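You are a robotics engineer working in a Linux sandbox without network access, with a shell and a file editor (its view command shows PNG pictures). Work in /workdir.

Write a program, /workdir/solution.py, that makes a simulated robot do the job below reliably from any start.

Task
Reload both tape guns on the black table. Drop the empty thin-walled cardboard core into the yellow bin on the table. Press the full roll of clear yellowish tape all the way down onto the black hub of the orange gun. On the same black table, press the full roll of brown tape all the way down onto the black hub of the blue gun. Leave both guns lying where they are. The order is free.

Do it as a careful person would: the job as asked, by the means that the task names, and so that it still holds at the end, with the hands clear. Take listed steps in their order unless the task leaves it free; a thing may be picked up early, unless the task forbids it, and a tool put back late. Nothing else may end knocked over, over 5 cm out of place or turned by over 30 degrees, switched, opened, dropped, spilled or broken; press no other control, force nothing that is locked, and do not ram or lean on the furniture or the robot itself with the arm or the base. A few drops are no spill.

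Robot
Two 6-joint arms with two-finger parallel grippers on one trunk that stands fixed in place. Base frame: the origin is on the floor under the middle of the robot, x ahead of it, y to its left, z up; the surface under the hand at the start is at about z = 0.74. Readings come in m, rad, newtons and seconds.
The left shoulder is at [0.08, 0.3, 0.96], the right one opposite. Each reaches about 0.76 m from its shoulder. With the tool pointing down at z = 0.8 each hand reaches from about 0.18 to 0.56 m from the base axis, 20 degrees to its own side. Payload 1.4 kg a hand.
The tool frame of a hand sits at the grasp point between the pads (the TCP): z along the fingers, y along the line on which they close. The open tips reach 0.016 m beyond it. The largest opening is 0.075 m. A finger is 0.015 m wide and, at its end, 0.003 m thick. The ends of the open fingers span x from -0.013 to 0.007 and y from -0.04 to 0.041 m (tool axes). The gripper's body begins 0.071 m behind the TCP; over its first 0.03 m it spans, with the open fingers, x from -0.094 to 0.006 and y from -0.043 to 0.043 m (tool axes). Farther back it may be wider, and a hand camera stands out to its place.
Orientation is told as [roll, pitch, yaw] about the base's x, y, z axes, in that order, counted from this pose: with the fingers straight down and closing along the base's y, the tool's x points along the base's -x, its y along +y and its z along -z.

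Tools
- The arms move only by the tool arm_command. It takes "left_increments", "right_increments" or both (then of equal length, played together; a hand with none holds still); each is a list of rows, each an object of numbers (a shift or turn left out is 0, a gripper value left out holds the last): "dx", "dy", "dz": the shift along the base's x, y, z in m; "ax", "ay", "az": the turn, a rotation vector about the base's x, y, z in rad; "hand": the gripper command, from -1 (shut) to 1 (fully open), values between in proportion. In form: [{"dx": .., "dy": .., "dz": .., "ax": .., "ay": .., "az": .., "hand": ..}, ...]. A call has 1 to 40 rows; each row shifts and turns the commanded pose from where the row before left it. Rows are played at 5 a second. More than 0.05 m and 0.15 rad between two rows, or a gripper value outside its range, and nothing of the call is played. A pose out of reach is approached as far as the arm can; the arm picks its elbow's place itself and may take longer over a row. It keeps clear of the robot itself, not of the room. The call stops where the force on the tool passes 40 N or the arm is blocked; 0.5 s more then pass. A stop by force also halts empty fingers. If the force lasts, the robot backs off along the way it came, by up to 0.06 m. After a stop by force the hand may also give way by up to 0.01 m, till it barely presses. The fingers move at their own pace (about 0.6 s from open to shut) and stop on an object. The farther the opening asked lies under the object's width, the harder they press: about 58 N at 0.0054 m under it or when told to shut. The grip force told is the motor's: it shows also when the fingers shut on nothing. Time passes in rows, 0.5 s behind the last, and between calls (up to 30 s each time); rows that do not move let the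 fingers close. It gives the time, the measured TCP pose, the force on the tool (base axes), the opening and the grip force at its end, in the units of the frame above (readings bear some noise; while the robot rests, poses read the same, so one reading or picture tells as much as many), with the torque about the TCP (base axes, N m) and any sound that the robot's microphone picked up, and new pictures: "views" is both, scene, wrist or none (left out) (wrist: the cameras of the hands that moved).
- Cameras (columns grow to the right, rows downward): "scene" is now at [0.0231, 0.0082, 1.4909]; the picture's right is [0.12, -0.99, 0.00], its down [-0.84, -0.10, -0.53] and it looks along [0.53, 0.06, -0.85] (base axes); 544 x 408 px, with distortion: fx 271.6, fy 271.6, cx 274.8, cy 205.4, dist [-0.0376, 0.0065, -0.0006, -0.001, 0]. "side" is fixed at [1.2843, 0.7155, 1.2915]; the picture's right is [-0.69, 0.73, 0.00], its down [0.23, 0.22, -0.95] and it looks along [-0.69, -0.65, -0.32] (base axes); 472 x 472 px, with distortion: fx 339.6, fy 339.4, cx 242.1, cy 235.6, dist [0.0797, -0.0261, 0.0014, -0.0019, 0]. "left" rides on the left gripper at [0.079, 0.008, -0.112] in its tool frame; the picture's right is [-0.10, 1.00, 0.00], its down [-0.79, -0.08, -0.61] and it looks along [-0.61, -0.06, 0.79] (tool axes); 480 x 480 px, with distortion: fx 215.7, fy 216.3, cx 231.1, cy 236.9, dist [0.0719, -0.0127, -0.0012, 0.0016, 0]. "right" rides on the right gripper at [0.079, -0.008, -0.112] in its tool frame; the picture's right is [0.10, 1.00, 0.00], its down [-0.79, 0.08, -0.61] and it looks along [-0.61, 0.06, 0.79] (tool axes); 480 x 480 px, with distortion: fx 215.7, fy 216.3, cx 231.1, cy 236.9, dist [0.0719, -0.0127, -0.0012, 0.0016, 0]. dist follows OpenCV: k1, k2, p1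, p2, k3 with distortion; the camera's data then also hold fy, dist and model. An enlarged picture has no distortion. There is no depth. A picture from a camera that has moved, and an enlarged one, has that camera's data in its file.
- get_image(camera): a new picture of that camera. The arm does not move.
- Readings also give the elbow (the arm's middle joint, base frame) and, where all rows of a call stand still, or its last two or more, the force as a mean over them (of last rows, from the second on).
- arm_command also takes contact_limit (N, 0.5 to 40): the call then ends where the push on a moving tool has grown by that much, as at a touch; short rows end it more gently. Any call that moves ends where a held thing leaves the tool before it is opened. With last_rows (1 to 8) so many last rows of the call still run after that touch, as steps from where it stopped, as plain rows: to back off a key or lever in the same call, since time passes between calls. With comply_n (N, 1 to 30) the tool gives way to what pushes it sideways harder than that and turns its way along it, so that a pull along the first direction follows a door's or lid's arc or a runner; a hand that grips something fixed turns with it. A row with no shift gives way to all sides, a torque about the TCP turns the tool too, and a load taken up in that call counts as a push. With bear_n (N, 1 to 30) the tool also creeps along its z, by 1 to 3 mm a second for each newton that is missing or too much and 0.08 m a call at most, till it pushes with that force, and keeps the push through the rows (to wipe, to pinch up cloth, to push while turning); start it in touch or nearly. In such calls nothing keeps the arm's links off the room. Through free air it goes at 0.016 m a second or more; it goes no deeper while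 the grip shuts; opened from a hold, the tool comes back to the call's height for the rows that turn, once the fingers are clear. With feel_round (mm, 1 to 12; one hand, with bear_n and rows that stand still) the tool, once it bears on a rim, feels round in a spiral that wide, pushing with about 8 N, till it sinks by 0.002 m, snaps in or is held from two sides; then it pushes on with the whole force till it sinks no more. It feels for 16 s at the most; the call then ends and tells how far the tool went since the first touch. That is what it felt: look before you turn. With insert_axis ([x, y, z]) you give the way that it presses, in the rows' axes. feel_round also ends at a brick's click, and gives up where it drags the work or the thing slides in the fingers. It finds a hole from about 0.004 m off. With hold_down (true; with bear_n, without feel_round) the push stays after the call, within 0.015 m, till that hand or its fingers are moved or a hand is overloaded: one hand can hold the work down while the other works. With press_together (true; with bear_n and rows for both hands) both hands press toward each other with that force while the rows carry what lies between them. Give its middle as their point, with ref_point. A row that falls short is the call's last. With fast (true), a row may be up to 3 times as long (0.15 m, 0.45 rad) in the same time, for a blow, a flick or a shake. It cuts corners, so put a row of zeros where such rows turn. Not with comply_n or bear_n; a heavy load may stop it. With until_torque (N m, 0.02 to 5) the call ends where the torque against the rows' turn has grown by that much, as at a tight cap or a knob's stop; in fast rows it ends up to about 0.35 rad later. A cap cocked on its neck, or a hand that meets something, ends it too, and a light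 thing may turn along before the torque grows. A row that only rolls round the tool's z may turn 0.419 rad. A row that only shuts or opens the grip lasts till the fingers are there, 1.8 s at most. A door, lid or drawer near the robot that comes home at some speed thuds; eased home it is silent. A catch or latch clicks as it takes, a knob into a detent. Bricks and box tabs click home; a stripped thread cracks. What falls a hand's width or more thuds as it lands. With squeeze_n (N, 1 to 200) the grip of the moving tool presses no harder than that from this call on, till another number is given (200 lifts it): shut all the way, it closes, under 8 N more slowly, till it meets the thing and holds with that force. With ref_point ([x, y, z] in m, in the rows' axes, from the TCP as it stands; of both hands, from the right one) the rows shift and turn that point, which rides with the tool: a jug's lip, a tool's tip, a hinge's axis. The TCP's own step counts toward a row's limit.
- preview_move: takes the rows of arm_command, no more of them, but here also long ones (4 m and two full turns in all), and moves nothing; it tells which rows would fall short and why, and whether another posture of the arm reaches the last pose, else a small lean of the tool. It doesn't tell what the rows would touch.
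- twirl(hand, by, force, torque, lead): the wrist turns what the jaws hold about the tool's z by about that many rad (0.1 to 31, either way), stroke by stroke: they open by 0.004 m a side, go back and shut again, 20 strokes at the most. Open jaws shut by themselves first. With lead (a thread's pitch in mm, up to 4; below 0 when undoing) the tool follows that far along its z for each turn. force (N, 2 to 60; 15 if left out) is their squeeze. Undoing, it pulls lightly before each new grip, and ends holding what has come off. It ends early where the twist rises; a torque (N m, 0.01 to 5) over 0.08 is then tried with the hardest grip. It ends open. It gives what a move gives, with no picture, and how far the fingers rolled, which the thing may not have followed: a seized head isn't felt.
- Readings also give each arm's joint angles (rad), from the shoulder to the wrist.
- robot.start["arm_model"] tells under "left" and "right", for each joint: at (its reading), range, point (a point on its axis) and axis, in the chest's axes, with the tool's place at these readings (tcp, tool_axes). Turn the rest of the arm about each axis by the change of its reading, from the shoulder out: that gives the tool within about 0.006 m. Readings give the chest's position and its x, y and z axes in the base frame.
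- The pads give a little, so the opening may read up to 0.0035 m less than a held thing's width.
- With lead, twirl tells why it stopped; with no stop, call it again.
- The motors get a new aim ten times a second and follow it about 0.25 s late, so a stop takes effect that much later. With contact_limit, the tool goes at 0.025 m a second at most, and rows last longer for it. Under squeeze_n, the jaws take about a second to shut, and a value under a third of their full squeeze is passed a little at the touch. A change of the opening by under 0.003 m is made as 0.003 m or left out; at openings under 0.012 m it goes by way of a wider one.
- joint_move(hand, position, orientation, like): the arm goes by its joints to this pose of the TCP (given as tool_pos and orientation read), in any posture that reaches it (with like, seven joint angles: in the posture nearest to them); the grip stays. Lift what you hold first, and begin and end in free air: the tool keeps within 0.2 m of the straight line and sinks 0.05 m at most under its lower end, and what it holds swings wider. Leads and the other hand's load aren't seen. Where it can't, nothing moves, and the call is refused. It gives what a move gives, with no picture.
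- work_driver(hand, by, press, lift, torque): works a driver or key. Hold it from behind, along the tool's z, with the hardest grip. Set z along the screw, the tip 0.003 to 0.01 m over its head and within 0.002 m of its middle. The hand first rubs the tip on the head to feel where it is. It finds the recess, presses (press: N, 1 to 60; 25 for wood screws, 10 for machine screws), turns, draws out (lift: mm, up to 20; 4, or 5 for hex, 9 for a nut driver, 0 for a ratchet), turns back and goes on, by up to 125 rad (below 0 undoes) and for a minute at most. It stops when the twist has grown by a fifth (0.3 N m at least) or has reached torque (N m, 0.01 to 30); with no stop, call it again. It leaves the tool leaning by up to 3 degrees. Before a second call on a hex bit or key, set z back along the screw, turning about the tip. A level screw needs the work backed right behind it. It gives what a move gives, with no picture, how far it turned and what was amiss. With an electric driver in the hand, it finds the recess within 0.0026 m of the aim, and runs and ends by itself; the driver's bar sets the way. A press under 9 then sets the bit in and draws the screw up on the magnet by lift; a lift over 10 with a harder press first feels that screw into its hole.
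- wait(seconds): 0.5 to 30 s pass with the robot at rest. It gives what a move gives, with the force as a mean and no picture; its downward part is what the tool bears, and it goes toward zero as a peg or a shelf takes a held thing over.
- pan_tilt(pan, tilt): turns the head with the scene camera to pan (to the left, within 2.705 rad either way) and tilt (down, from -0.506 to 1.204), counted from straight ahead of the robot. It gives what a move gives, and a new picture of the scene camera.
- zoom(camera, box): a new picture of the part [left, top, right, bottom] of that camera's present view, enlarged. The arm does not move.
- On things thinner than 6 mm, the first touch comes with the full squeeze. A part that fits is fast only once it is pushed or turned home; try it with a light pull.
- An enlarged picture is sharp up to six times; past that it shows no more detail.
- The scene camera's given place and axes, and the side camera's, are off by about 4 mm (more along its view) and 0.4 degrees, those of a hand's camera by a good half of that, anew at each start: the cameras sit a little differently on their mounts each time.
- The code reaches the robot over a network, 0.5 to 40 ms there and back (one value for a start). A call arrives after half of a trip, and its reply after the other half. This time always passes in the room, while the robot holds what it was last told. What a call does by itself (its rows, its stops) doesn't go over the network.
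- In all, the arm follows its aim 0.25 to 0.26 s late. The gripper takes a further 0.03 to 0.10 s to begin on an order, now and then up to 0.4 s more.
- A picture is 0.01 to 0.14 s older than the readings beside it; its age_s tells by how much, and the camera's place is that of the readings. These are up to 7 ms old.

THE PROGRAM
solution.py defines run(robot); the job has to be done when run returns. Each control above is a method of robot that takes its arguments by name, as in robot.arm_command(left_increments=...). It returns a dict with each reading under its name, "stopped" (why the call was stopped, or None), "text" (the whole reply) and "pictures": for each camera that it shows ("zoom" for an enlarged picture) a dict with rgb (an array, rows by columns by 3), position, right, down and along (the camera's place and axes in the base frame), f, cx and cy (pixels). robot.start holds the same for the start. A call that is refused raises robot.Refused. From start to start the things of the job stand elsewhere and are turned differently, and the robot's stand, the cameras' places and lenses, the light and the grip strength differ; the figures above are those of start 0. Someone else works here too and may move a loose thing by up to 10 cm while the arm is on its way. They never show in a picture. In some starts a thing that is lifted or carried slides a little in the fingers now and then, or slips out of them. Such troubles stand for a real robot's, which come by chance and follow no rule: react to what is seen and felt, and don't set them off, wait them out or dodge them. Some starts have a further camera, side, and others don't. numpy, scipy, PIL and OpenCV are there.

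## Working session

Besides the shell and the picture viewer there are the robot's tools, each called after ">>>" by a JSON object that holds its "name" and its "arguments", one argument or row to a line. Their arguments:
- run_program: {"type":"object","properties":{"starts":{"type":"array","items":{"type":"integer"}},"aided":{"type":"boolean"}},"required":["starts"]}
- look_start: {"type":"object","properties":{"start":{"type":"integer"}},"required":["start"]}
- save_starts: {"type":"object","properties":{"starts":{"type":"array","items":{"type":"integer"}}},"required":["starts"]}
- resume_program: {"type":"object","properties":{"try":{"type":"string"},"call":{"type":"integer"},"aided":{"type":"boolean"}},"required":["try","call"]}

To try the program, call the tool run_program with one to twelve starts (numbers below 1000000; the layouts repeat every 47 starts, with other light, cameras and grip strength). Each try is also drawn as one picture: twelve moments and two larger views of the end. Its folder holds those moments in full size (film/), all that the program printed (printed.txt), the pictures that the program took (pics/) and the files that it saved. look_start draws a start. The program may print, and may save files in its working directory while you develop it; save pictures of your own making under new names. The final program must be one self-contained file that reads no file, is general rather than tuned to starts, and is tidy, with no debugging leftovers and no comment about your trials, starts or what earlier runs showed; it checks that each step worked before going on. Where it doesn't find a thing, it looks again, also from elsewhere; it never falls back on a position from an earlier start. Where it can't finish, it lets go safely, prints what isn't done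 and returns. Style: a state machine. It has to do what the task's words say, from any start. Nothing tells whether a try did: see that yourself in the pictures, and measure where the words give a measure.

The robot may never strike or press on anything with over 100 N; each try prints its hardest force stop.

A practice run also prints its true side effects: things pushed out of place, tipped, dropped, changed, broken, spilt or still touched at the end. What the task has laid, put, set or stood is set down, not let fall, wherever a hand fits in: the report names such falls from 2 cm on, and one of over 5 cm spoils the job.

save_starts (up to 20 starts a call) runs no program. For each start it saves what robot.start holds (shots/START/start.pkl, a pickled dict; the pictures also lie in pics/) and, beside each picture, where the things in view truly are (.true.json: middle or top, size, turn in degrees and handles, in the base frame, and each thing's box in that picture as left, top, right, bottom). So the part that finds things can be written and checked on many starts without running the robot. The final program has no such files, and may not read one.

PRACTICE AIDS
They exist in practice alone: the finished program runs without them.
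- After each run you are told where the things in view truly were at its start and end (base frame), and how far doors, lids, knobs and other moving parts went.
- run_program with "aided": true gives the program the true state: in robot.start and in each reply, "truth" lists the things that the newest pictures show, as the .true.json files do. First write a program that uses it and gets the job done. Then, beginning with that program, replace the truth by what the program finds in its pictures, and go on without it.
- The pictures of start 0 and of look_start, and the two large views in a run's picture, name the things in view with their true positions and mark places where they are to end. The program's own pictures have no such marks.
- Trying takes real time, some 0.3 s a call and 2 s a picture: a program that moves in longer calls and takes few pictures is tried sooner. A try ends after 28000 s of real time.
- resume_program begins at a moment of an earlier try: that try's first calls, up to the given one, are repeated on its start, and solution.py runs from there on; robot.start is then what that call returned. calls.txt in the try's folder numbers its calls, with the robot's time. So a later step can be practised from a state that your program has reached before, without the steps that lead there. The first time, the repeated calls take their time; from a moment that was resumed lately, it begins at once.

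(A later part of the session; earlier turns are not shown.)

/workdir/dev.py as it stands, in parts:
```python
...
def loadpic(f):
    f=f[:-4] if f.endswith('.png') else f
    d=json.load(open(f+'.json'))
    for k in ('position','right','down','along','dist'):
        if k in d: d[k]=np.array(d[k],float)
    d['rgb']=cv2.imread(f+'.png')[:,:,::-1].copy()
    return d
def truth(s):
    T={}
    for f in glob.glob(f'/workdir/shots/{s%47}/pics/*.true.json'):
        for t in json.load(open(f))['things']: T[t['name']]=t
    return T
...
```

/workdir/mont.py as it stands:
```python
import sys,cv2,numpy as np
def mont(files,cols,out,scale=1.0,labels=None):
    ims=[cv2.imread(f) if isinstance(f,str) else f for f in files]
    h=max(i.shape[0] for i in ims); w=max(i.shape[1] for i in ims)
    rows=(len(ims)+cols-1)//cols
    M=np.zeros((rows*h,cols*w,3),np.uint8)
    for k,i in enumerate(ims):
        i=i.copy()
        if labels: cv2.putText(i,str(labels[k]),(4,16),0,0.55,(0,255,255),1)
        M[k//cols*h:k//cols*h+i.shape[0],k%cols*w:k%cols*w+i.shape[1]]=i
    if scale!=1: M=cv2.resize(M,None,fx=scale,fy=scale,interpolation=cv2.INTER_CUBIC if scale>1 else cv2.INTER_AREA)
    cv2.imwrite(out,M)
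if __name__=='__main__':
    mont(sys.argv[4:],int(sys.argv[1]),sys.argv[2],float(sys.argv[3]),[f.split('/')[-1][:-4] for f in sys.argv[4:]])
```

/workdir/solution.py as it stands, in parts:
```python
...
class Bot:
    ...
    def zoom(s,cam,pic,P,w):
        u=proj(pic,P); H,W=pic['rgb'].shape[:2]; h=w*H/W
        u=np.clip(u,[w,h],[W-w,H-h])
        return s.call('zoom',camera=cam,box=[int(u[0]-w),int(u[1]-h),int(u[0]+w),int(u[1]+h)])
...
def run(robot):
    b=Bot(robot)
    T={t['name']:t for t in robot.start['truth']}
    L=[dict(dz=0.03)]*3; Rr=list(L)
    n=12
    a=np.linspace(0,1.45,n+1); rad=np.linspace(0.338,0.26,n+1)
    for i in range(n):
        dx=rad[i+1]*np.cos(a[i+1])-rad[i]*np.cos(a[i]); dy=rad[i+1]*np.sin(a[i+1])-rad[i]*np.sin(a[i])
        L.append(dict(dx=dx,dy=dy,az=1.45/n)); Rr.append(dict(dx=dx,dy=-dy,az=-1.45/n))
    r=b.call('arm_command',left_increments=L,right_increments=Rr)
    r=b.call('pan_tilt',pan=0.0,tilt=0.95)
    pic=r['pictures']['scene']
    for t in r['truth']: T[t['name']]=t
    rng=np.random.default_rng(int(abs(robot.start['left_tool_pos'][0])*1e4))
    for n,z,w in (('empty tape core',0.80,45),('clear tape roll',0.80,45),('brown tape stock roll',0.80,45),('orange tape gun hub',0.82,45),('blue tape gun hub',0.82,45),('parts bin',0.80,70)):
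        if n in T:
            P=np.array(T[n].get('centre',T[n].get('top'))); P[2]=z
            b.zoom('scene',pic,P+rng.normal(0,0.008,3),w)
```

View /workdir/v/a.png

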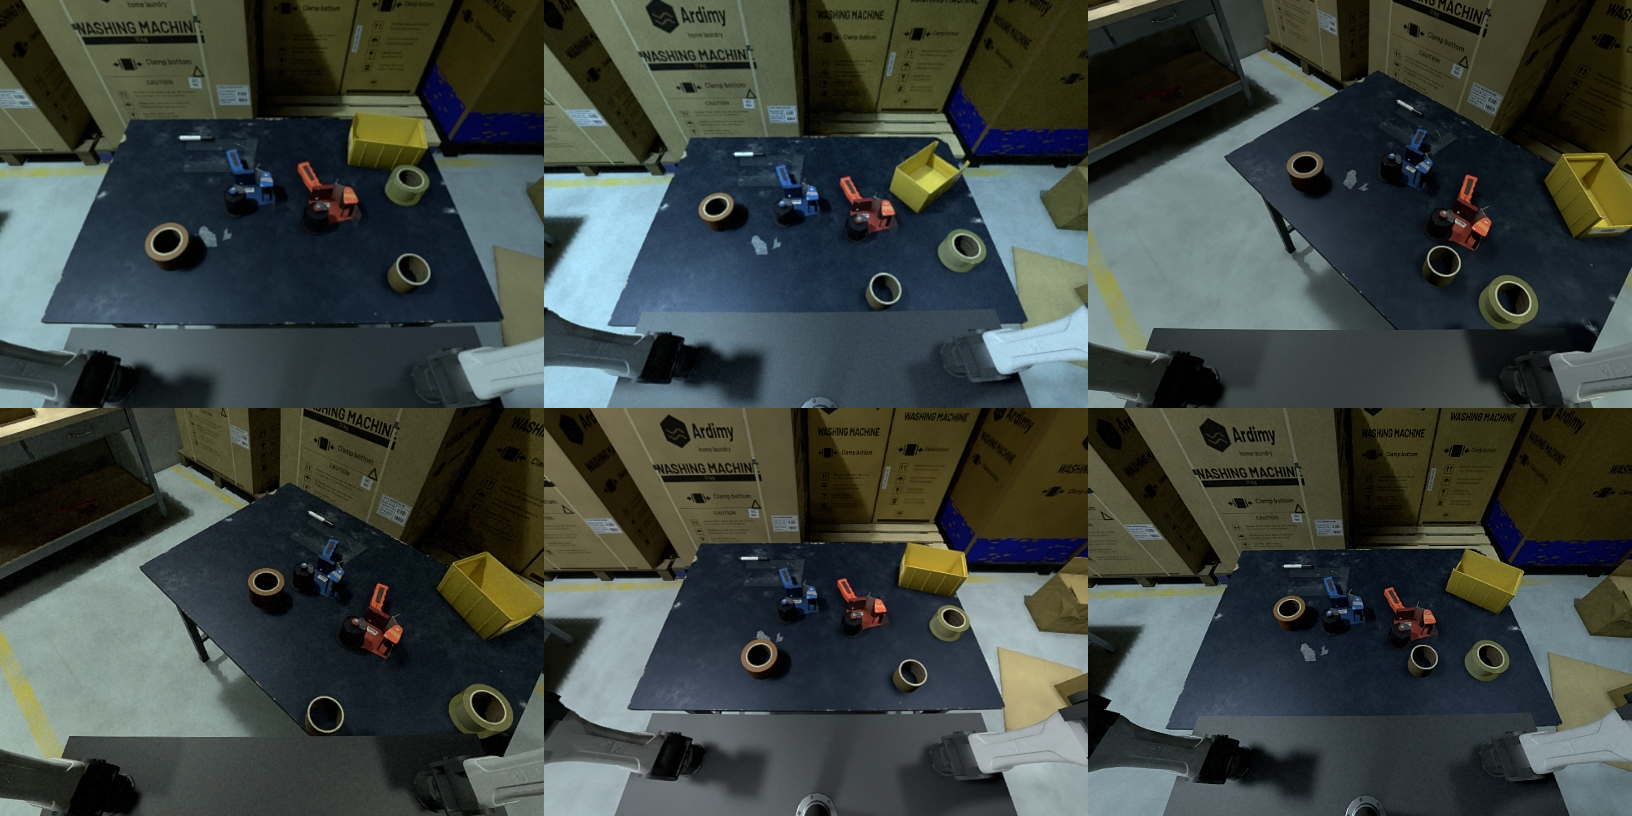

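View /workdir/v/b.png

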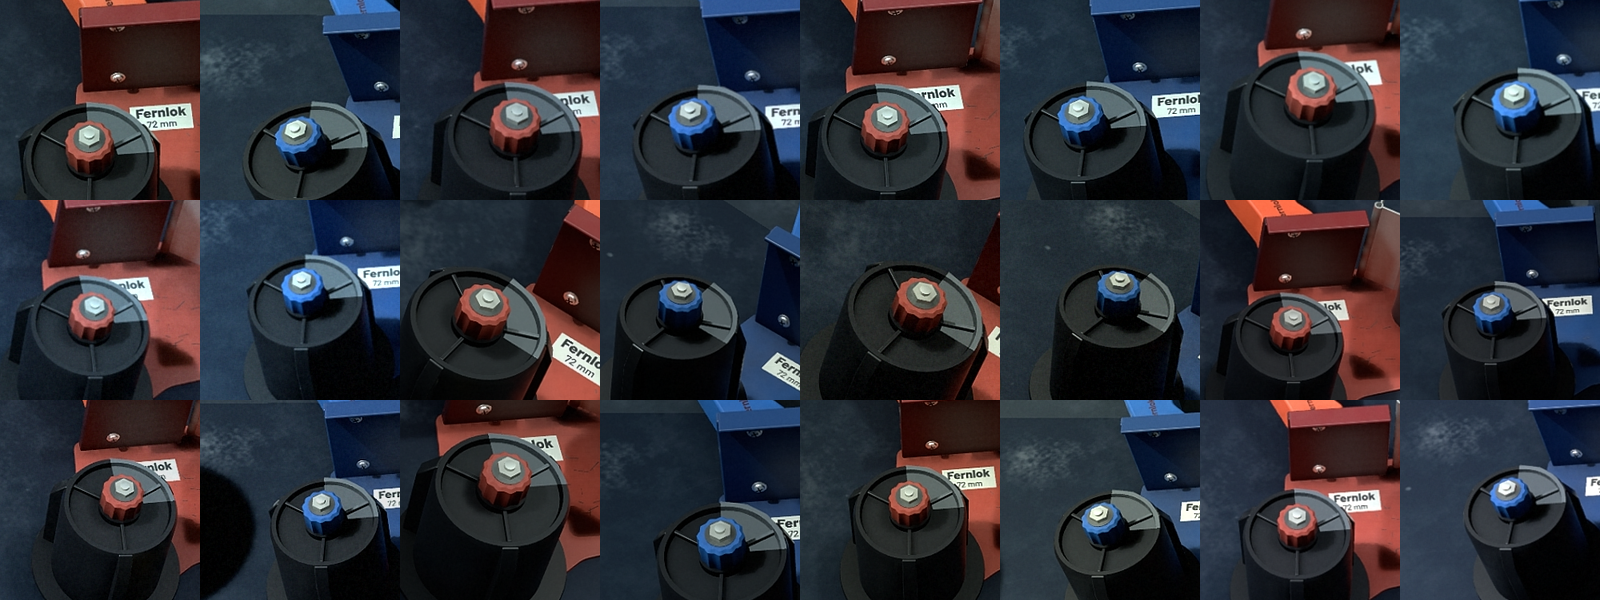

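```bash
cd /workdir; mkdir -p src; cat > src/a_base.py <<'E'
"""Reload two tape guns and drop the spent core into the bin.

The head camera finds the things and guides each roll onto its hub; the hand cameras
guide the grasps. Every tube is taken by its wall. The job runs as a state machine that
surveys the table after each step and picks the next one from what it sees.
"""
from dataclasses import dataclass, field

import cv2
import numpy as np
from scipy.ndimage import map_coordinates, maximum_filter
from scipy.optimize import least_squares, minimize
from scipy.spatial.transform import Rotation

# Sizes of the things, in metres.
TABLE = 0.740
TUBE_HEIGHT = 0.072
BORE = 0.038
CARD = 0.042
RADIUS = {"core": CARD, "clear": 0.058, "brown": 0.056}
SEAT = 0.0063
HUB_TOP = 0.072
KNOB_TOP = 0.091
BIN_SIZE = np.array([0.235, 0.150, 0.125])
GUN_OF = {"clear": "orange", "brown": "blue"}

UP = np.array([0.0, 0.0, 1.0])
FINGERS_DOWN = np.diag([-1.0, 1.0, -1.0])


# ---------------------------------------------------------------- geometry

def unit(v):
    return v / np.maximum(np.linalg.norm(v, axis=-1, keepdims=True), 1e-12)


def turn(vector):
    return Rotation.from_rotvec(vector).as_matrix()


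def turn_vector(matrix):
    return Rotation.from_matrix(matrix).as_rotvec()


def turn_onto(a, b):
    """The smallest rotation that takes the unit vector a to b."""
    return turn(unit(np.cross(a, b)) * angle_between(a, b))


def angle_between(a, b):
    return float(np.arctan2(np.linalg.norm(np.cross(a, b)), a @ b))


def flat(v):
    return np.asarray(v) * [1.0, 1.0, 0.0]


def gap_xy(a, b):
    return float(np.linalg.norm(flat(a - b)))


def heading(angle):
    angle = np.asarray(angle, float)
    return np.stack([np.cos(angle), np.sin(angle), np.zeros_like(angle)], -1)


def bearing(v):
    return float(np.arctan2(v[1], v[0]))


def spokes(normal, count):
    """Unit vectors evenly spread round a normal."""
    return heading(np.arange(count) * 2 * np.pi / count) @ turn_onto(UP, normal).T


def grid(*axes):
    return np.stack(np.meshgrid(*axes, indexing="ij"), -1)


def span(half, step):
    count = int(round(half / step))
    return np.arange(-count, count + 1) * step


def peaks(score, apart, count):
    """Indices of the highest local maxima of an array."""
    found = np.argwhere((score == maximum_filter(score, apart)) & (score > 0))
    return [tuple(i) for i in sorted(found, key=lambda i: -score[tuple(i)])[:count]]

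E
cat > src/b_vision.py <<'E'

# ---------------------------------------------------------------- seeing

class View:
    """A picture together with its camera."""

    def __init__(self, picture):
        self.rgb = np.asarray(picture["rgb"], np.float32)
        self.white = self.rgb.min(axis=2)
        self.size = np.array(self.white.shape[::-1])
        self.position = np.array(picture["position"], float)
        axes = np.array([picture["right"], picture["down"], picture["along"]], float).T
        self.axes = Rotation.from_matrix(axes).as_matrix()
        self.focal = np.array([picture["f"], picture.get("fy", picture["f"])], float)
        self.middle = np.array([picture["cx"], picture["cy"]], float)
        self.dist = np.array(picture.get("dist", np.zeros(5)), float)

    def project(self, points):
        local = (np.asarray(points, float) - self.position) @ self.axes
        depth = np.maximum(local[..., 2], 1e-3)
        x, y = (np.clip(local[..., i] / depth, -1.8, 1.8) for i in (0, 1))
        k1, k2, p1, p2, k3 = self.dist
        r = x * x + y * y
        gain = 1 + r * (k1 + r * (k2 + r * k3))
        bent = np.stack([x * gain + 2 * p1 * x * y + p2 * (r + 2 * x * x),
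                         y * gain + p1 * (r + 2 * y * y) + 2 * p2 * x * y], -1)
        return bent * self.focal + self.middle

    def shows(self, points, margin=0):
        pixels = self.project(points)
        return ((pixels >= margin) & (pixels <= self.size - 1 - margin)).all(-1)

    def pixel_size(self, point):
        return float((point - self.position) @ self.axes[:, 2] / self.focal[0])

    def at_pixels(self, image, pixels, mode="nearest"):
        return map_coordinates(image, [pixels[..., 1], pixels[..., 0]], order=1, mode=mode)

    def sample(self, image, points):
        return self.at_pixels(image, self.project(points), "constant")

    def colours(self, points):
        pixels = self.project(points)
        return np.stack([self.at_pixels(self.rgb[..., i], pixels, "constant") for i in range(3)], -1)

    def slide_to_height(self, point, z):
        """The point at height z that lies on the same line of sight."""
        ray = point - self.position
        return self.position + ray * (z - self.position[2]) / ray[2]


def blur(image, sigma):
    return cv2.GaussianBlur(image, (0, 0), sigma)


@dataclass
class Rim:
    """The bright cardboard circle at a tube's end; support is the share of it that was seen."""
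    centre: np.ndarray
    normal: np.ndarray
    support: float = 1.0

    @property
    def tilt(self):
        return angle_between(self.normal, UP)

    @property
    def foot(self):
        return self.centre - TUBE_HEIGHT * self.normal


def ridge_image(view, sigma):
    """Thin bright lines, relative to their surroundings."""
    wide = blur(view.white, 3 * sigma)
    return np.clip((blur(view.white, sigma) - wide) / (wide + 20), -0.3, 0.3)


def rim_guesses(view, places, normal, sigma, apart, count):
    """Those of a grid of places round which a rim-sized bright circle shows best."""
    ridge = ridge_image(view, sigma)
    circle = (BORE + CARD) / 2 * spokes(normal, 32)
    score = sum(view.sample(ridge, places + offset) for offset in circle) / len(circle)
    return [places[i] for i in peaks(score, apart, count)]


def rim_edges(view, centre, normal, reach):
    """Where the bright band crosses the normals of a supposed rim, within reach pixels."""
    out = spokes(normal, 90)
    inner, outer = view.project(centre + BORE * out), view.project(centre + CARD * out)
    middle = (inner + outer) / 2
    along = np.roll(middle, -1, 0) - np.roll(middle, 1, 0)
    across = unit(along[:, ::-1] * [1, -1])
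    width = ((outer - inner) * across).sum(1)
    across *= np.sign(width)[:, None]
    half = np.maximum(abs(width) / 2, 1.0)[:, None]
    shifts = span(reach, 0.25)

    def profile(offset):
        return view.at_pixels(view.white, middle[:, None] + across[:, None] * (shifts + offset)[..., None])

    rise = profile(0.9 - half) - profile(-0.9 - half)
    fall = profile(half - 0.9) - profile(half + 0.9)
    band = np.sqrt(np.maximum(rise, 0) * np.maximum(fall, 0))
    rows, best = np.arange(len(band)), band.argmax(1)
    seen = (best > 0) & (best < len(shifts) - 1)
    best = np.clip(best, 1, len(shifts) - 2)
    before, top, after = (band[rows, best + i] for i in (-1, 0, 1))
    seen &= top > 5 + 0.07 * profile(0 * half)[rows, best]
    shift = shifts[best] + 0.125 * (before - after) / np.minimum(before - 2 * top + after, -1e-6)
    return seen, middle + across * shift[:, None], across


def refine_rim(view, centre, normal, lean):
    """Fit a rim's place and tilt; lean is how far its tilt is expected to be off."""
    frame = turn_onto(UP, normal)
    out = spokes(normal, 90)
    band = (CARD - BORE) / view.pixel_size(centre)
    state = np.zeros(5)

    def pose(x):
        return centre + x[:3] * 0.01, turn(frame[:, :2] @ x[3:] * lean)

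    for reach in (max(1.3 * band, 5), max(0.8 * band, 3.5), 3, 2):
        place, tilt = pose(state)
        seen, pixels, across = rim_edges(view, place, tilt @ normal, reach)
        if seen.sum() < 20:
            return None

        def misses(x):
            place, tilt = pose(x)
            points = place + (BORE + CARD) / 2 * out[seen] @ tilt.T
            return np.r_[((view.project(points) - pixels[seen]) * across[seen]).sum(1), 0.1 * x[:3], 0.3 * x[3:]]

        fit = least_squares(misses, state, loss="cauchy", f_scale=reach / 6, max_nfev=20)
        state = fit.x
    place, tilt = pose(state)
    return Rim(place, tilt @ normal, float((abs(fit.fun[:-5]) < 0.6).sum() / len(out)))


def find_rim(view, centre, normal=UP, within=0.02, lean=0.1, least=0.4):
    """The best rim near a supposed one, or None."""
    sight = unit(centre - view.position)
    frame = turn_onto(UP, sight)
    depth = np.linalg.norm(centre - view.position)
    layers = span(within, 0.04 * depth)
    places = centre + grid(span(within, 0.0015), span(within, 0.0015), layers) @ frame.T
    sigma = max(0.0013 / view.pixel_size(centre), 1.0)
    best = None
    for guess in rim_guesses(view, places, normal, sigma, 3, 5):
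        rim = refine_rim(view, guess, normal, lean)
        if rim and rim.support >= least and (best is None or rim.support > best.support):
            best = rim
            if best.support > 0.7:
                break
    return best

E
cat > build.py <<'E'
import glob,sys
s=''.join(open(f).read() for f in sorted(glob.glob('/workdir/src/[a-y]_*.py')))
if len(sys.argv)>1: s+=open(sys.argv[1]).read()
open('/workdir/solution.py','w').write(s)
E
python3 build.py; cat > t_rim.py <<'E'
from solution import *
from dev import loadpic,truth
import glob,time
np.set_printoptions(suppress=True,linewidth=200)
N={'core':'empty tape core','clear':'clear tape roll','brown':'brown tape stock roll'}
for r in sorted(glob.glob('runs/008_*')):
    T=truth(int(r.split('start')[1]))
    ov=View(loadpic(sorted(glob.glob(r+'/pics/*scene.png'))[-1]))
    t=time.time()
    places=grid(np.arange(0.12,0.95,0.0025),np.arange(-0.8,0.8,0.0025),[0.812])[:,:,0]
    G=rim_guesses(ov,places,UP,0.7,15,5); t=time.time()-t
    C={k:np.array(T[n]['centre'])+[0,0,0.036] for k,n in N.items()}
    print(r,'%.2fs'%t,[min((round(gap_xy(g,c)*1e3),k) for k,c in C.items()) for g in G])
    z=sorted(glob.glob(r+'/pics/*zoom.png'))
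    for i,k in enumerate(N):
        v=View(loadpic(z[i])); t=time.time(); rim=find_rim(v,C[k]); t=time.time()-t
        col=np.median(v.colours(rim.centre+0.049*spokes(UP,36)),0); card=np.median(v.colours(rim.centre+0.040*spokes(UP,36)),0)
        print('  ',k,np.round((rim.centre-C[k])*1e3,1),np.round(np.degrees(rim.normal[:2]),2),'%.2f %.2fs'%(rim.support,t),'along %.1f'%((rim.centre-C[k])@unit(C[k]-v.position)*1e3),col.round(),card.round(),(col/card).round(2))
E
python3 t_rim.py
```

```text
runs/008_start47 1.05s [(12, 'core'), (13, 'clear'), (7, 'brown'), (361, 'brown'), (564, 'clear')]
   core [-9.2  6.6 -2.7] [ 0.16 -0.37] 1.00 0.04s along -1.9 [45. 60. 69.] [235. 255. 240.] [0.19 0.23 0.29]
   clear [-9.6  7.7 -4.5] [ 0.19 -0.27] 1.00 0.04s along -2.4 [134. 150.  96.] [231. 251. 215.] [0.58 0.6  0.45]
   brown [-6.5  4.4 -2.6] [0.25 0.03] 1.00 0.04s along 2.1 [184. 169. 139.] [233. 254. 217.] [0.79 0.67 0.64]
runs/008_start48 1.01s [(9, 'core'), (10, 'clear'), (4, 'brown'), (308, 'clear'), (367, 'brown')]
   core [5.7 3.6 4.9] [-0.49  0.09] 1.00 0.03s along -3.8 [41. 56. 72.] [215. 232. 212.] [0.19 0.24 0.34]
   clear [5.3 4.6 5.2] [-0.35  0.18] 1.00 0.03s along -3.6 [117. 130.  87.] [202. 218. 197.] [0.58 0.6  0.44]
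   brown [ 1.3 -0.8  1. ] [-0.24  0.45] 1.00 0.03s along -0.7 [189. 169. 145.] [245. 255. 240.] [0.77 0.66 0.6 ]
runs/008_start49 0.74s [(5, 'core'), (12, 'brown'), (7, 'clear'), (423, 'clear'), (317, 'clear')]
   core [-5.5  6.1  7.1] [ 0.12 -0.13] 1.00 0.03s along -9.4 [53. 69. 82.] [248. 255. 235.] [0.21 0.27 0.35]
   clear [-5.5  9.5  5.5] [ 0.3  -0.05] 1.00 0.03s along -10.5 [143. 161. 104.] [252. 255. 238.] [0.57 0.63 0.44]
   brown [-10.4   3.3   5.9] [0.24 0.15] 1.00 0.03s along -6.9 [174. 151. 115.] [236. 254. 223.] [0.74 0.59 0.52]
runs/008_start51 0.83s [(4, 'core'), (3, 'brown'), (5, 'clear'), (80, 'clear'), (498, 'brown')]
   core [-0.9  5.6  2.4] [-0.19 -0.12] 1.00 0.04s along -4.8 [46. 65. 82.] [244. 255. 253.] [0.19 0.25 0.32]
   clear [-1.8  5.5  0.7] [-0.18 -0.12] 1.00 0.03s along -3.9 [135. 155. 101.] [234. 254. 232.] [0.58 0.61 0.44]
   brown [-1.3  0.5  1.3] [0.02 0.16] 1.00 0.03s along -1.5 [205. 180. 136.] [244. 255. 255.] [0.84 0.7  0.53]
runs/008_start54 0.81s [(4, 'core'), (8, 'brown'), (7, 'clear'), (611, 'clear'), (351, 'brown')]
   core [-0.3  1.1 10.9] [ 0.06 -0.01] 1.00 0.03s along -10.4 [51. 73. 91.] [242. 254. 254.] [0.21 0.29 0.36]
   clear [0.6 3.5 9.9] [-0.18 -0.1 ] 1.00 0.03s along -9.2 [128. 153. 107.] [222. 254. 239.] [0.58 0.6  0.45]
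   brown [-4.6 -1.   9.6] [-0.06  0.14] 1.00 0.03s along -10.1 [191. 169. 128.] [254. 255. 255.] [0.75 0.66 0.5 ]
runs/008_start58 0.76s [(11, 'core'), (11, 'clear'), (13, 'brown'), (564, 'clear'), (619, 'clear')]
   core [5.7 7.7 1.3] [-0.43 -0.34] 1.00 0.03s along -1.0 [41. 51. 50.] [241. 245. 220.] [0.17 0.21 0.23]
   clear [ 6.2  8.2 -1.4] [-0.27 -0.27] 1.00 0.03s along -0.9 [130. 139.  87.] [233. 242. 202.] [0.56 0.58 0.43]
   brown [5.7 4.5 3. ] [-0.26 -0.2 ] 1.00 0.03s along 2.6 [160. 135. 106.] [211. 218. 187.] [0.76 0.62 0.57]
runs/008_start61 0.80s [(6, 'clear'), (5, 'core'), (9, 'brown'), (551, 'clear'), (266, 'brown')]
   core [1.2 1.7 9.5] [ 0.1 -0.2] 1.00 0.03s along -8.9 [41. 50. 55.] [213. 215. 173.] [0.19 0.23 0.32]
   clear [3.3 4.1 6. ] [ 0.11 -0.09] 1.00 0.03s along -6.2 [116. 119.  71.] [206. 208. 167.] [0.56 0.57 0.42]
   brown [-1.2  2.8  7.4] [ 0.09 -0.16] 1.00 0.04s along -6.2 [156. 124.  85.] [214. 219. 177.] [0.73 0.57 0.48]
runs/008_start65 0.93s [(9, 'core'), (6, 'brown'), (10, 'clear'), (450, 'clear'), (601, 'brown')]
   core [0.8 7.3 0. ] [-0.25 -0.2 ] 1.00 0.04s along -2.5 [57. 66. 75.] [225. 224. 194.] [0.25 0.3  0.39]
   clear [ 0.2  8.3 -1.3] [-0.22 -0.2 ] 1.00 0.03s along -3.2 [129. 132.  85.] [230. 229. 198.] [0.56 0.58 0.43]
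   brown [ 1.1  3.5 -1. ] [-0.22  0.06] 1.00 0.03s along 2.1 [153. 120.  89.] [212. 212. 182.] [0.72 0.57 0.49]
runs/008_start73 0.79s [(4, 'core'), (6, 'brown'), (6, 'clear'), (568, 'core'), (369, 'brown')]
   core [-3.  -3.1  4.9] [0.04 0.23] 1.00 0.03s along -4.8 [39. 51. 62.] [229. 230. 216.] [0.17 0.22 0.28]
   clear [-1.3 -1.8  4.9] [0.01 0.27] 1.00 0.03s along -3.5 [118. 129.  85.] [204. 216. 191.] [0.58 0.6  0.44]
   brown [-5.6 -4.9  0.2] [-0.1   0.45] 1.00 0.04s along -4.8 [171. 134.  91.] [229. 230. 226.] [0.75 0.58 0.4 ]
runs/008_start74 0.89s [(4, 'core'), (4, 'clear'), (4, 'brown'), (318, 'clear'), (455, 'clear')]
   core [-4.5  4.9  4.9] [ 0.28 -0.13] 1.00 0.04s along -7.6 [58. 69. 82.] [206. 213. 181.] [0.28 0.32 0.45]
   clear [-5.4  4.7  2.6] [ 0.31 -0.18] 1.00 0.04s along -6.6 [119. 127.  80.] [213. 220. 186.] [0.56 0.58 0.43]
   brown [-6.3 -0.6  3. ] [0.46 0.05] 1.00 0.04s along -5.9 [151. 120.  81.] [215. 224. 193.] [0.7  0.53 0.42]
runs/008_start84 1.14s [(6, 'core'), (9, 'clear'), (10, 'brown'), (442, 'clear'), (291, 'clear')]
   core [-2.6  6.3  2.5] [ 0.04 -0.36] 1.00 0.04s along -4.6 [58. 71. 75.] [224. 228. 186.] [0.26 0.31 0.4 ]
   clear [-3.2  8.4  0.4] [ 0.09 -0.42] 1.00 0.04s along -4.7 [130. 137.  83.] [229. 234. 190.] [0.57 0.59 0.44]
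   brown [-8.1  3.5  4.9] [ 0.16 -0.14] 1.00 0.04s along -6.0 [176. 137.  88.] [251. 252. 207.] [0.7  0.54 0.43]
runs/008_start88 1.12s [(3, 'core'), (4, 'clear'), (2, 'brown'), (378, 'clear'), (441, 'brown')]
   core [-4.7 -2.   7.2] [-0.05 -0.05] 1.00 0.05s along -8.0 [50. 61. 77.] [254. 254. 231.] [0.2  0.24 0.33]
   clear [-6.4 -2.5  5.8] [-0.16 -0.08] 1.00 0.04s along -7.7 [152. 156. 105.] [255. 255. 240.] [0.6  0.61 0.44]
   brown [-1.6 -5.8  5. ] [0.01 0.13] 1.00 0.04s along -7.6 [212. 177. 148.] [255. 255. 250.] [0.83 0.69 0.59]
```

```bash
cd /workdir; cat > t_scale.py <<'E'
from solution import *
from dev import loadpic,truth
from mont import mont
import glob,time,pickle
np.set_printoptions(suppress=True,linewidth=200)
N={'core':'empty tape core','clear':'clear tape roll','brown':'brown tape stock roll'}
out={};ims=[];S=[]
for r in sorted(glob.glob('runs/008_*')):
    T=truth(int(r.split('start')[1]))
    C={k:np.array(T[n]['centre'])+[0,0,0.036] for k,n in N.items()}
    z=sorted(glob.glob(r+'/pics/*zoom.png'))
    V=[View(loadpic(f)) for f in z]
    rims=[find_rim(V[i],C[k]) for i,k in enumerate(N)]
    M=np.array([x.centre for x in rims]); P=np.array(list(C.values())); c=V[0].position
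    # camera error from bearings + priors, then depth residuals
    def W(x,P): return (P-c)@turn(x[3:6]).T+c+x[:3]
    def res(x):
        Q=W(x,P); d=Q-c-(M-c)*x[6]; u=unit(M-c); a=(d*u).sum(1)
        return np.r_[(d-a[:,None]*u).ravel()/0.0003,a/0.001,x[:3]/0.004,x[3:6]/0.007,np.array([(q.normal-turn(x[3:6])@UP)[:2] for q in rims]).ravel()/0.002]
    f=least_squares(res,np.r_[np.zeros(6),1.]); x=f.x; S.append(x[6])
    print(r[-7:],'scale %.4f'%x[6],'depth res',np.round(f.fun[9:12],1),'t',np.round(x[:3]*1e3,1),'rot',np.round(np.degrees(x[3:6]),2),'nres',np.round(np.degrees(f.fun[-6:]*0.002),2))
    out[r]=x
    for i,n in ((3,'orange'),(4,'blue')):
        k=np.array(T.get(n+' tape gun hub',{'top':[0.56,0.17,0] if '48' in r else [0.51,0.27,0]})['top']); k[2]=0.831
        G=W(x,k+grid(span(0.045,0.0005),span(0.045,0.0005),[0])[::-1,::-1,0])
        im=np.clip(V[i].colours(G)*1.3,0,255).astype(np.uint8)[...,::-1].copy()
        im[90,::4]=(0,255,0); im[::4,90]=(0,255,0)
        ims.append(im)
print(np.mean(S),np.std(S))
pickle.dump(out,open('camerr.pkl','wb'))
mont(ims[:16],8,'v/b.png',1.1)
E
python3 t_scale.py
```

```text
start47 scale 1.0060 depth res [ 1.  -0.1 -0.8] t [-4.2  5.1 -6.4] rot [ 0.2   0.22 -0.23] nres [-0.06 -0.17 -0.02 -0.07  0.03  0.23]
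start48 scale 1.0069 depth res [ 0.7 -0.2 -0.5] t [ 1.4  2.5 -3.5] rot [-0.26 -0.34  0.39] nres [-0.14 -0.16 -0.01 -0.08  0.11  0.19]
start49 scale 1.0068 depth res [ 0.6  0.1 -0.5] t [-1.8  3.2  2.9] rot [0.01 0.22 0.45] nres [-0.11 -0.11  0.08 -0.04  0.01  0.16]
start51 scale 1.0072 depth res [ 1.6 -1.  -0.3] t [ 0.6  1.9 -4. ] rot [ 0.03 -0.07  0.05] nres [-0.12 -0.09 -0.1  -0.09  0.09  0.2 ]
start54 scale 1.0071 depth res [ 1.  -0.2 -0.6] t [-0.1 -1.3  4.9] rot [-0.01 -0.05  0.31] nres [ 0.11 -0.03 -0.13 -0.11 -0.01  0.13]
start58 scale 1.0052 depth res [ 1.3 -0.4 -0.7] t [ 4.7  4.  -4.1] rot [ 0.25 -0.29 -0.14] nres [-0.14 -0.09  0.02 -0.02  0.03  0.05]
start61 scale 1.0063 depth res [ 1.5 -0.6 -0.6] t [ 3.3 -2.3  4.4] rot [0.2  0.08 0.25] nres [0.02 0.   0.03 0.11 0.   0.04]
start65 scale 1.0073 depth res [ 1.5 -0.4 -1. ] t [ 0.8  3.2 -6.6] rot [ 0.11 -0.2   0.03] nres [-0.05 -0.09 -0.02 -0.09 -0.02  0.17]
start73 scale 1.0064 depth res [ 1.3 -0.1 -1. ] t [-1.3 -2.  -1.7] rot [-0.35  0.01  0.3 ] nres [ 0.03 -0.11  0.   -0.07 -0.1   0.11]
start74 scale 1.0070 depth res [ 0.9 -0.4 -0.3] t [1.1 0.8 1. ] rot [0.07 0.35 0.02] nres [-0.07 -0.06 -0.05 -0.11  0.1   0.12]
start84 scale 1.0070 depth res [ 0.6 -0.5  0. ] t [-0.7 -0.1 -1.5] rot [0.32 0.11 0.35] nres [-0.08 -0.04 -0.03 -0.1   0.05  0.18]
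start88 scale 1.0062 depth res [ 1.4 -0.2 -0.9] t [-2.7 -1.4  1.5] rot [-0.02 -0.03 -0.24] nres [-0.02 -0.07 -0.13 -0.1   0.04  0.11]
1.0066315345428458 0.0005852455449183911
```

View /workdir/v/b.png

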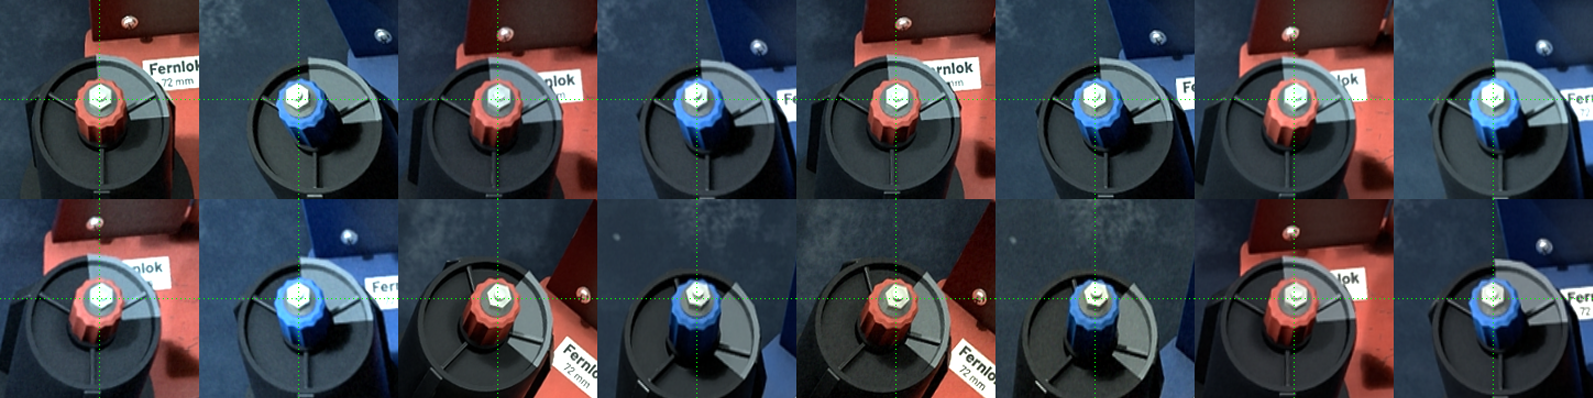

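```bash
cd /workdir; sed -i 's/^BORE = .*/BORE = 0.0384/; s/^CARD = .*/CARD = 0.0421/' src/a_base.py; python3 build.py; cat > t_geo.py <<'E'
from solution import *
from dev import loadpic,truth
from mont import mont
import glob,pickle
E=pickle.load(open('camerr.pkl','rb'))
def rect(v,x,o,yaw,z,xs,ys,tick=0.05):
    c=v.position
    P=grid(xs,ys,[0])[:,:,0]; G=np.r_[o[:2],z]+P@turn(UP*yaw).T
    G=(G-c)@turn(x[3:6]).T+c+x[:3]
    im=np.clip(v.colours(G)*1.3,0,255).astype(np.uint8)[...,::-1].copy()
    st=xs[1]-xs[0]
    for i,a in enumerate(xs):
        if abs(a/tick-round(a/tick))<0.4*abs(st)/tick: im[i,::3]=(0,255,0) if abs(a)>1e-6 else (255,255,255)
    for i,a in enumerate(ys):
        if abs(a/tick-round(a/tick))<0.4*abs(st)/tick: im[::3,i]=(0,255,0) if abs(a)>1e-6 else (255,255,255)
    return im
ims=[];lab=[]
xs=np.arange(250,-60,-1)*1e-3; ys=np.arange(70,-140,-1)*1e-3
for r,yaw,k in (('runs/008_start47',0,[0.447,0.0215]),('runs/008_start58',-np.pi/4,[0.473,-0.23])):
    v=View(loadpic(sorted(glob.glob(r+'/pics/*zoom.png'))[3]))
    o=View(loadpic(sorted(glob.glob(r+'/pics/*scene.png'))[-1]))
    for z in (0.743,0.795,0.818):
        ims.append(rect(o if z==0.795 else v,E[r],np.array(k),yaw,z,xs,ys)); lab.append(z)
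xs=np.arange(155,-155,-1)*1e-3; ys=np.arange(105,-105,-1)*1e-3
for s in (47,49,54,58,65,88):
    r='runs/008_start%d'%s; T=truth(s)['parts bin']
    v=View(loadpic(sorted(glob.glob(r+'/pics/*zoom.png'))[5]))
    ims.append(rect(v,E[r],np.array(T['centre']),np.radians(T['yaw']+90),0.865,xs,ys)); lab.append(s)
mont(ims,6,'v/b.png',1.25,lab)
# robot plate: front corners in scene and side pictures
E
python3 t_geo.py; python3 -c "
from mont import *
import glob
mont([sorted(glob.glob('runs/008_start%d/pics/*zoom.png'%s))[5] for s in (47,48,49,51,54,58,61,65,73,74,84,88)],4,'v/a.png',0.65)"
```

```text
(no output)
```

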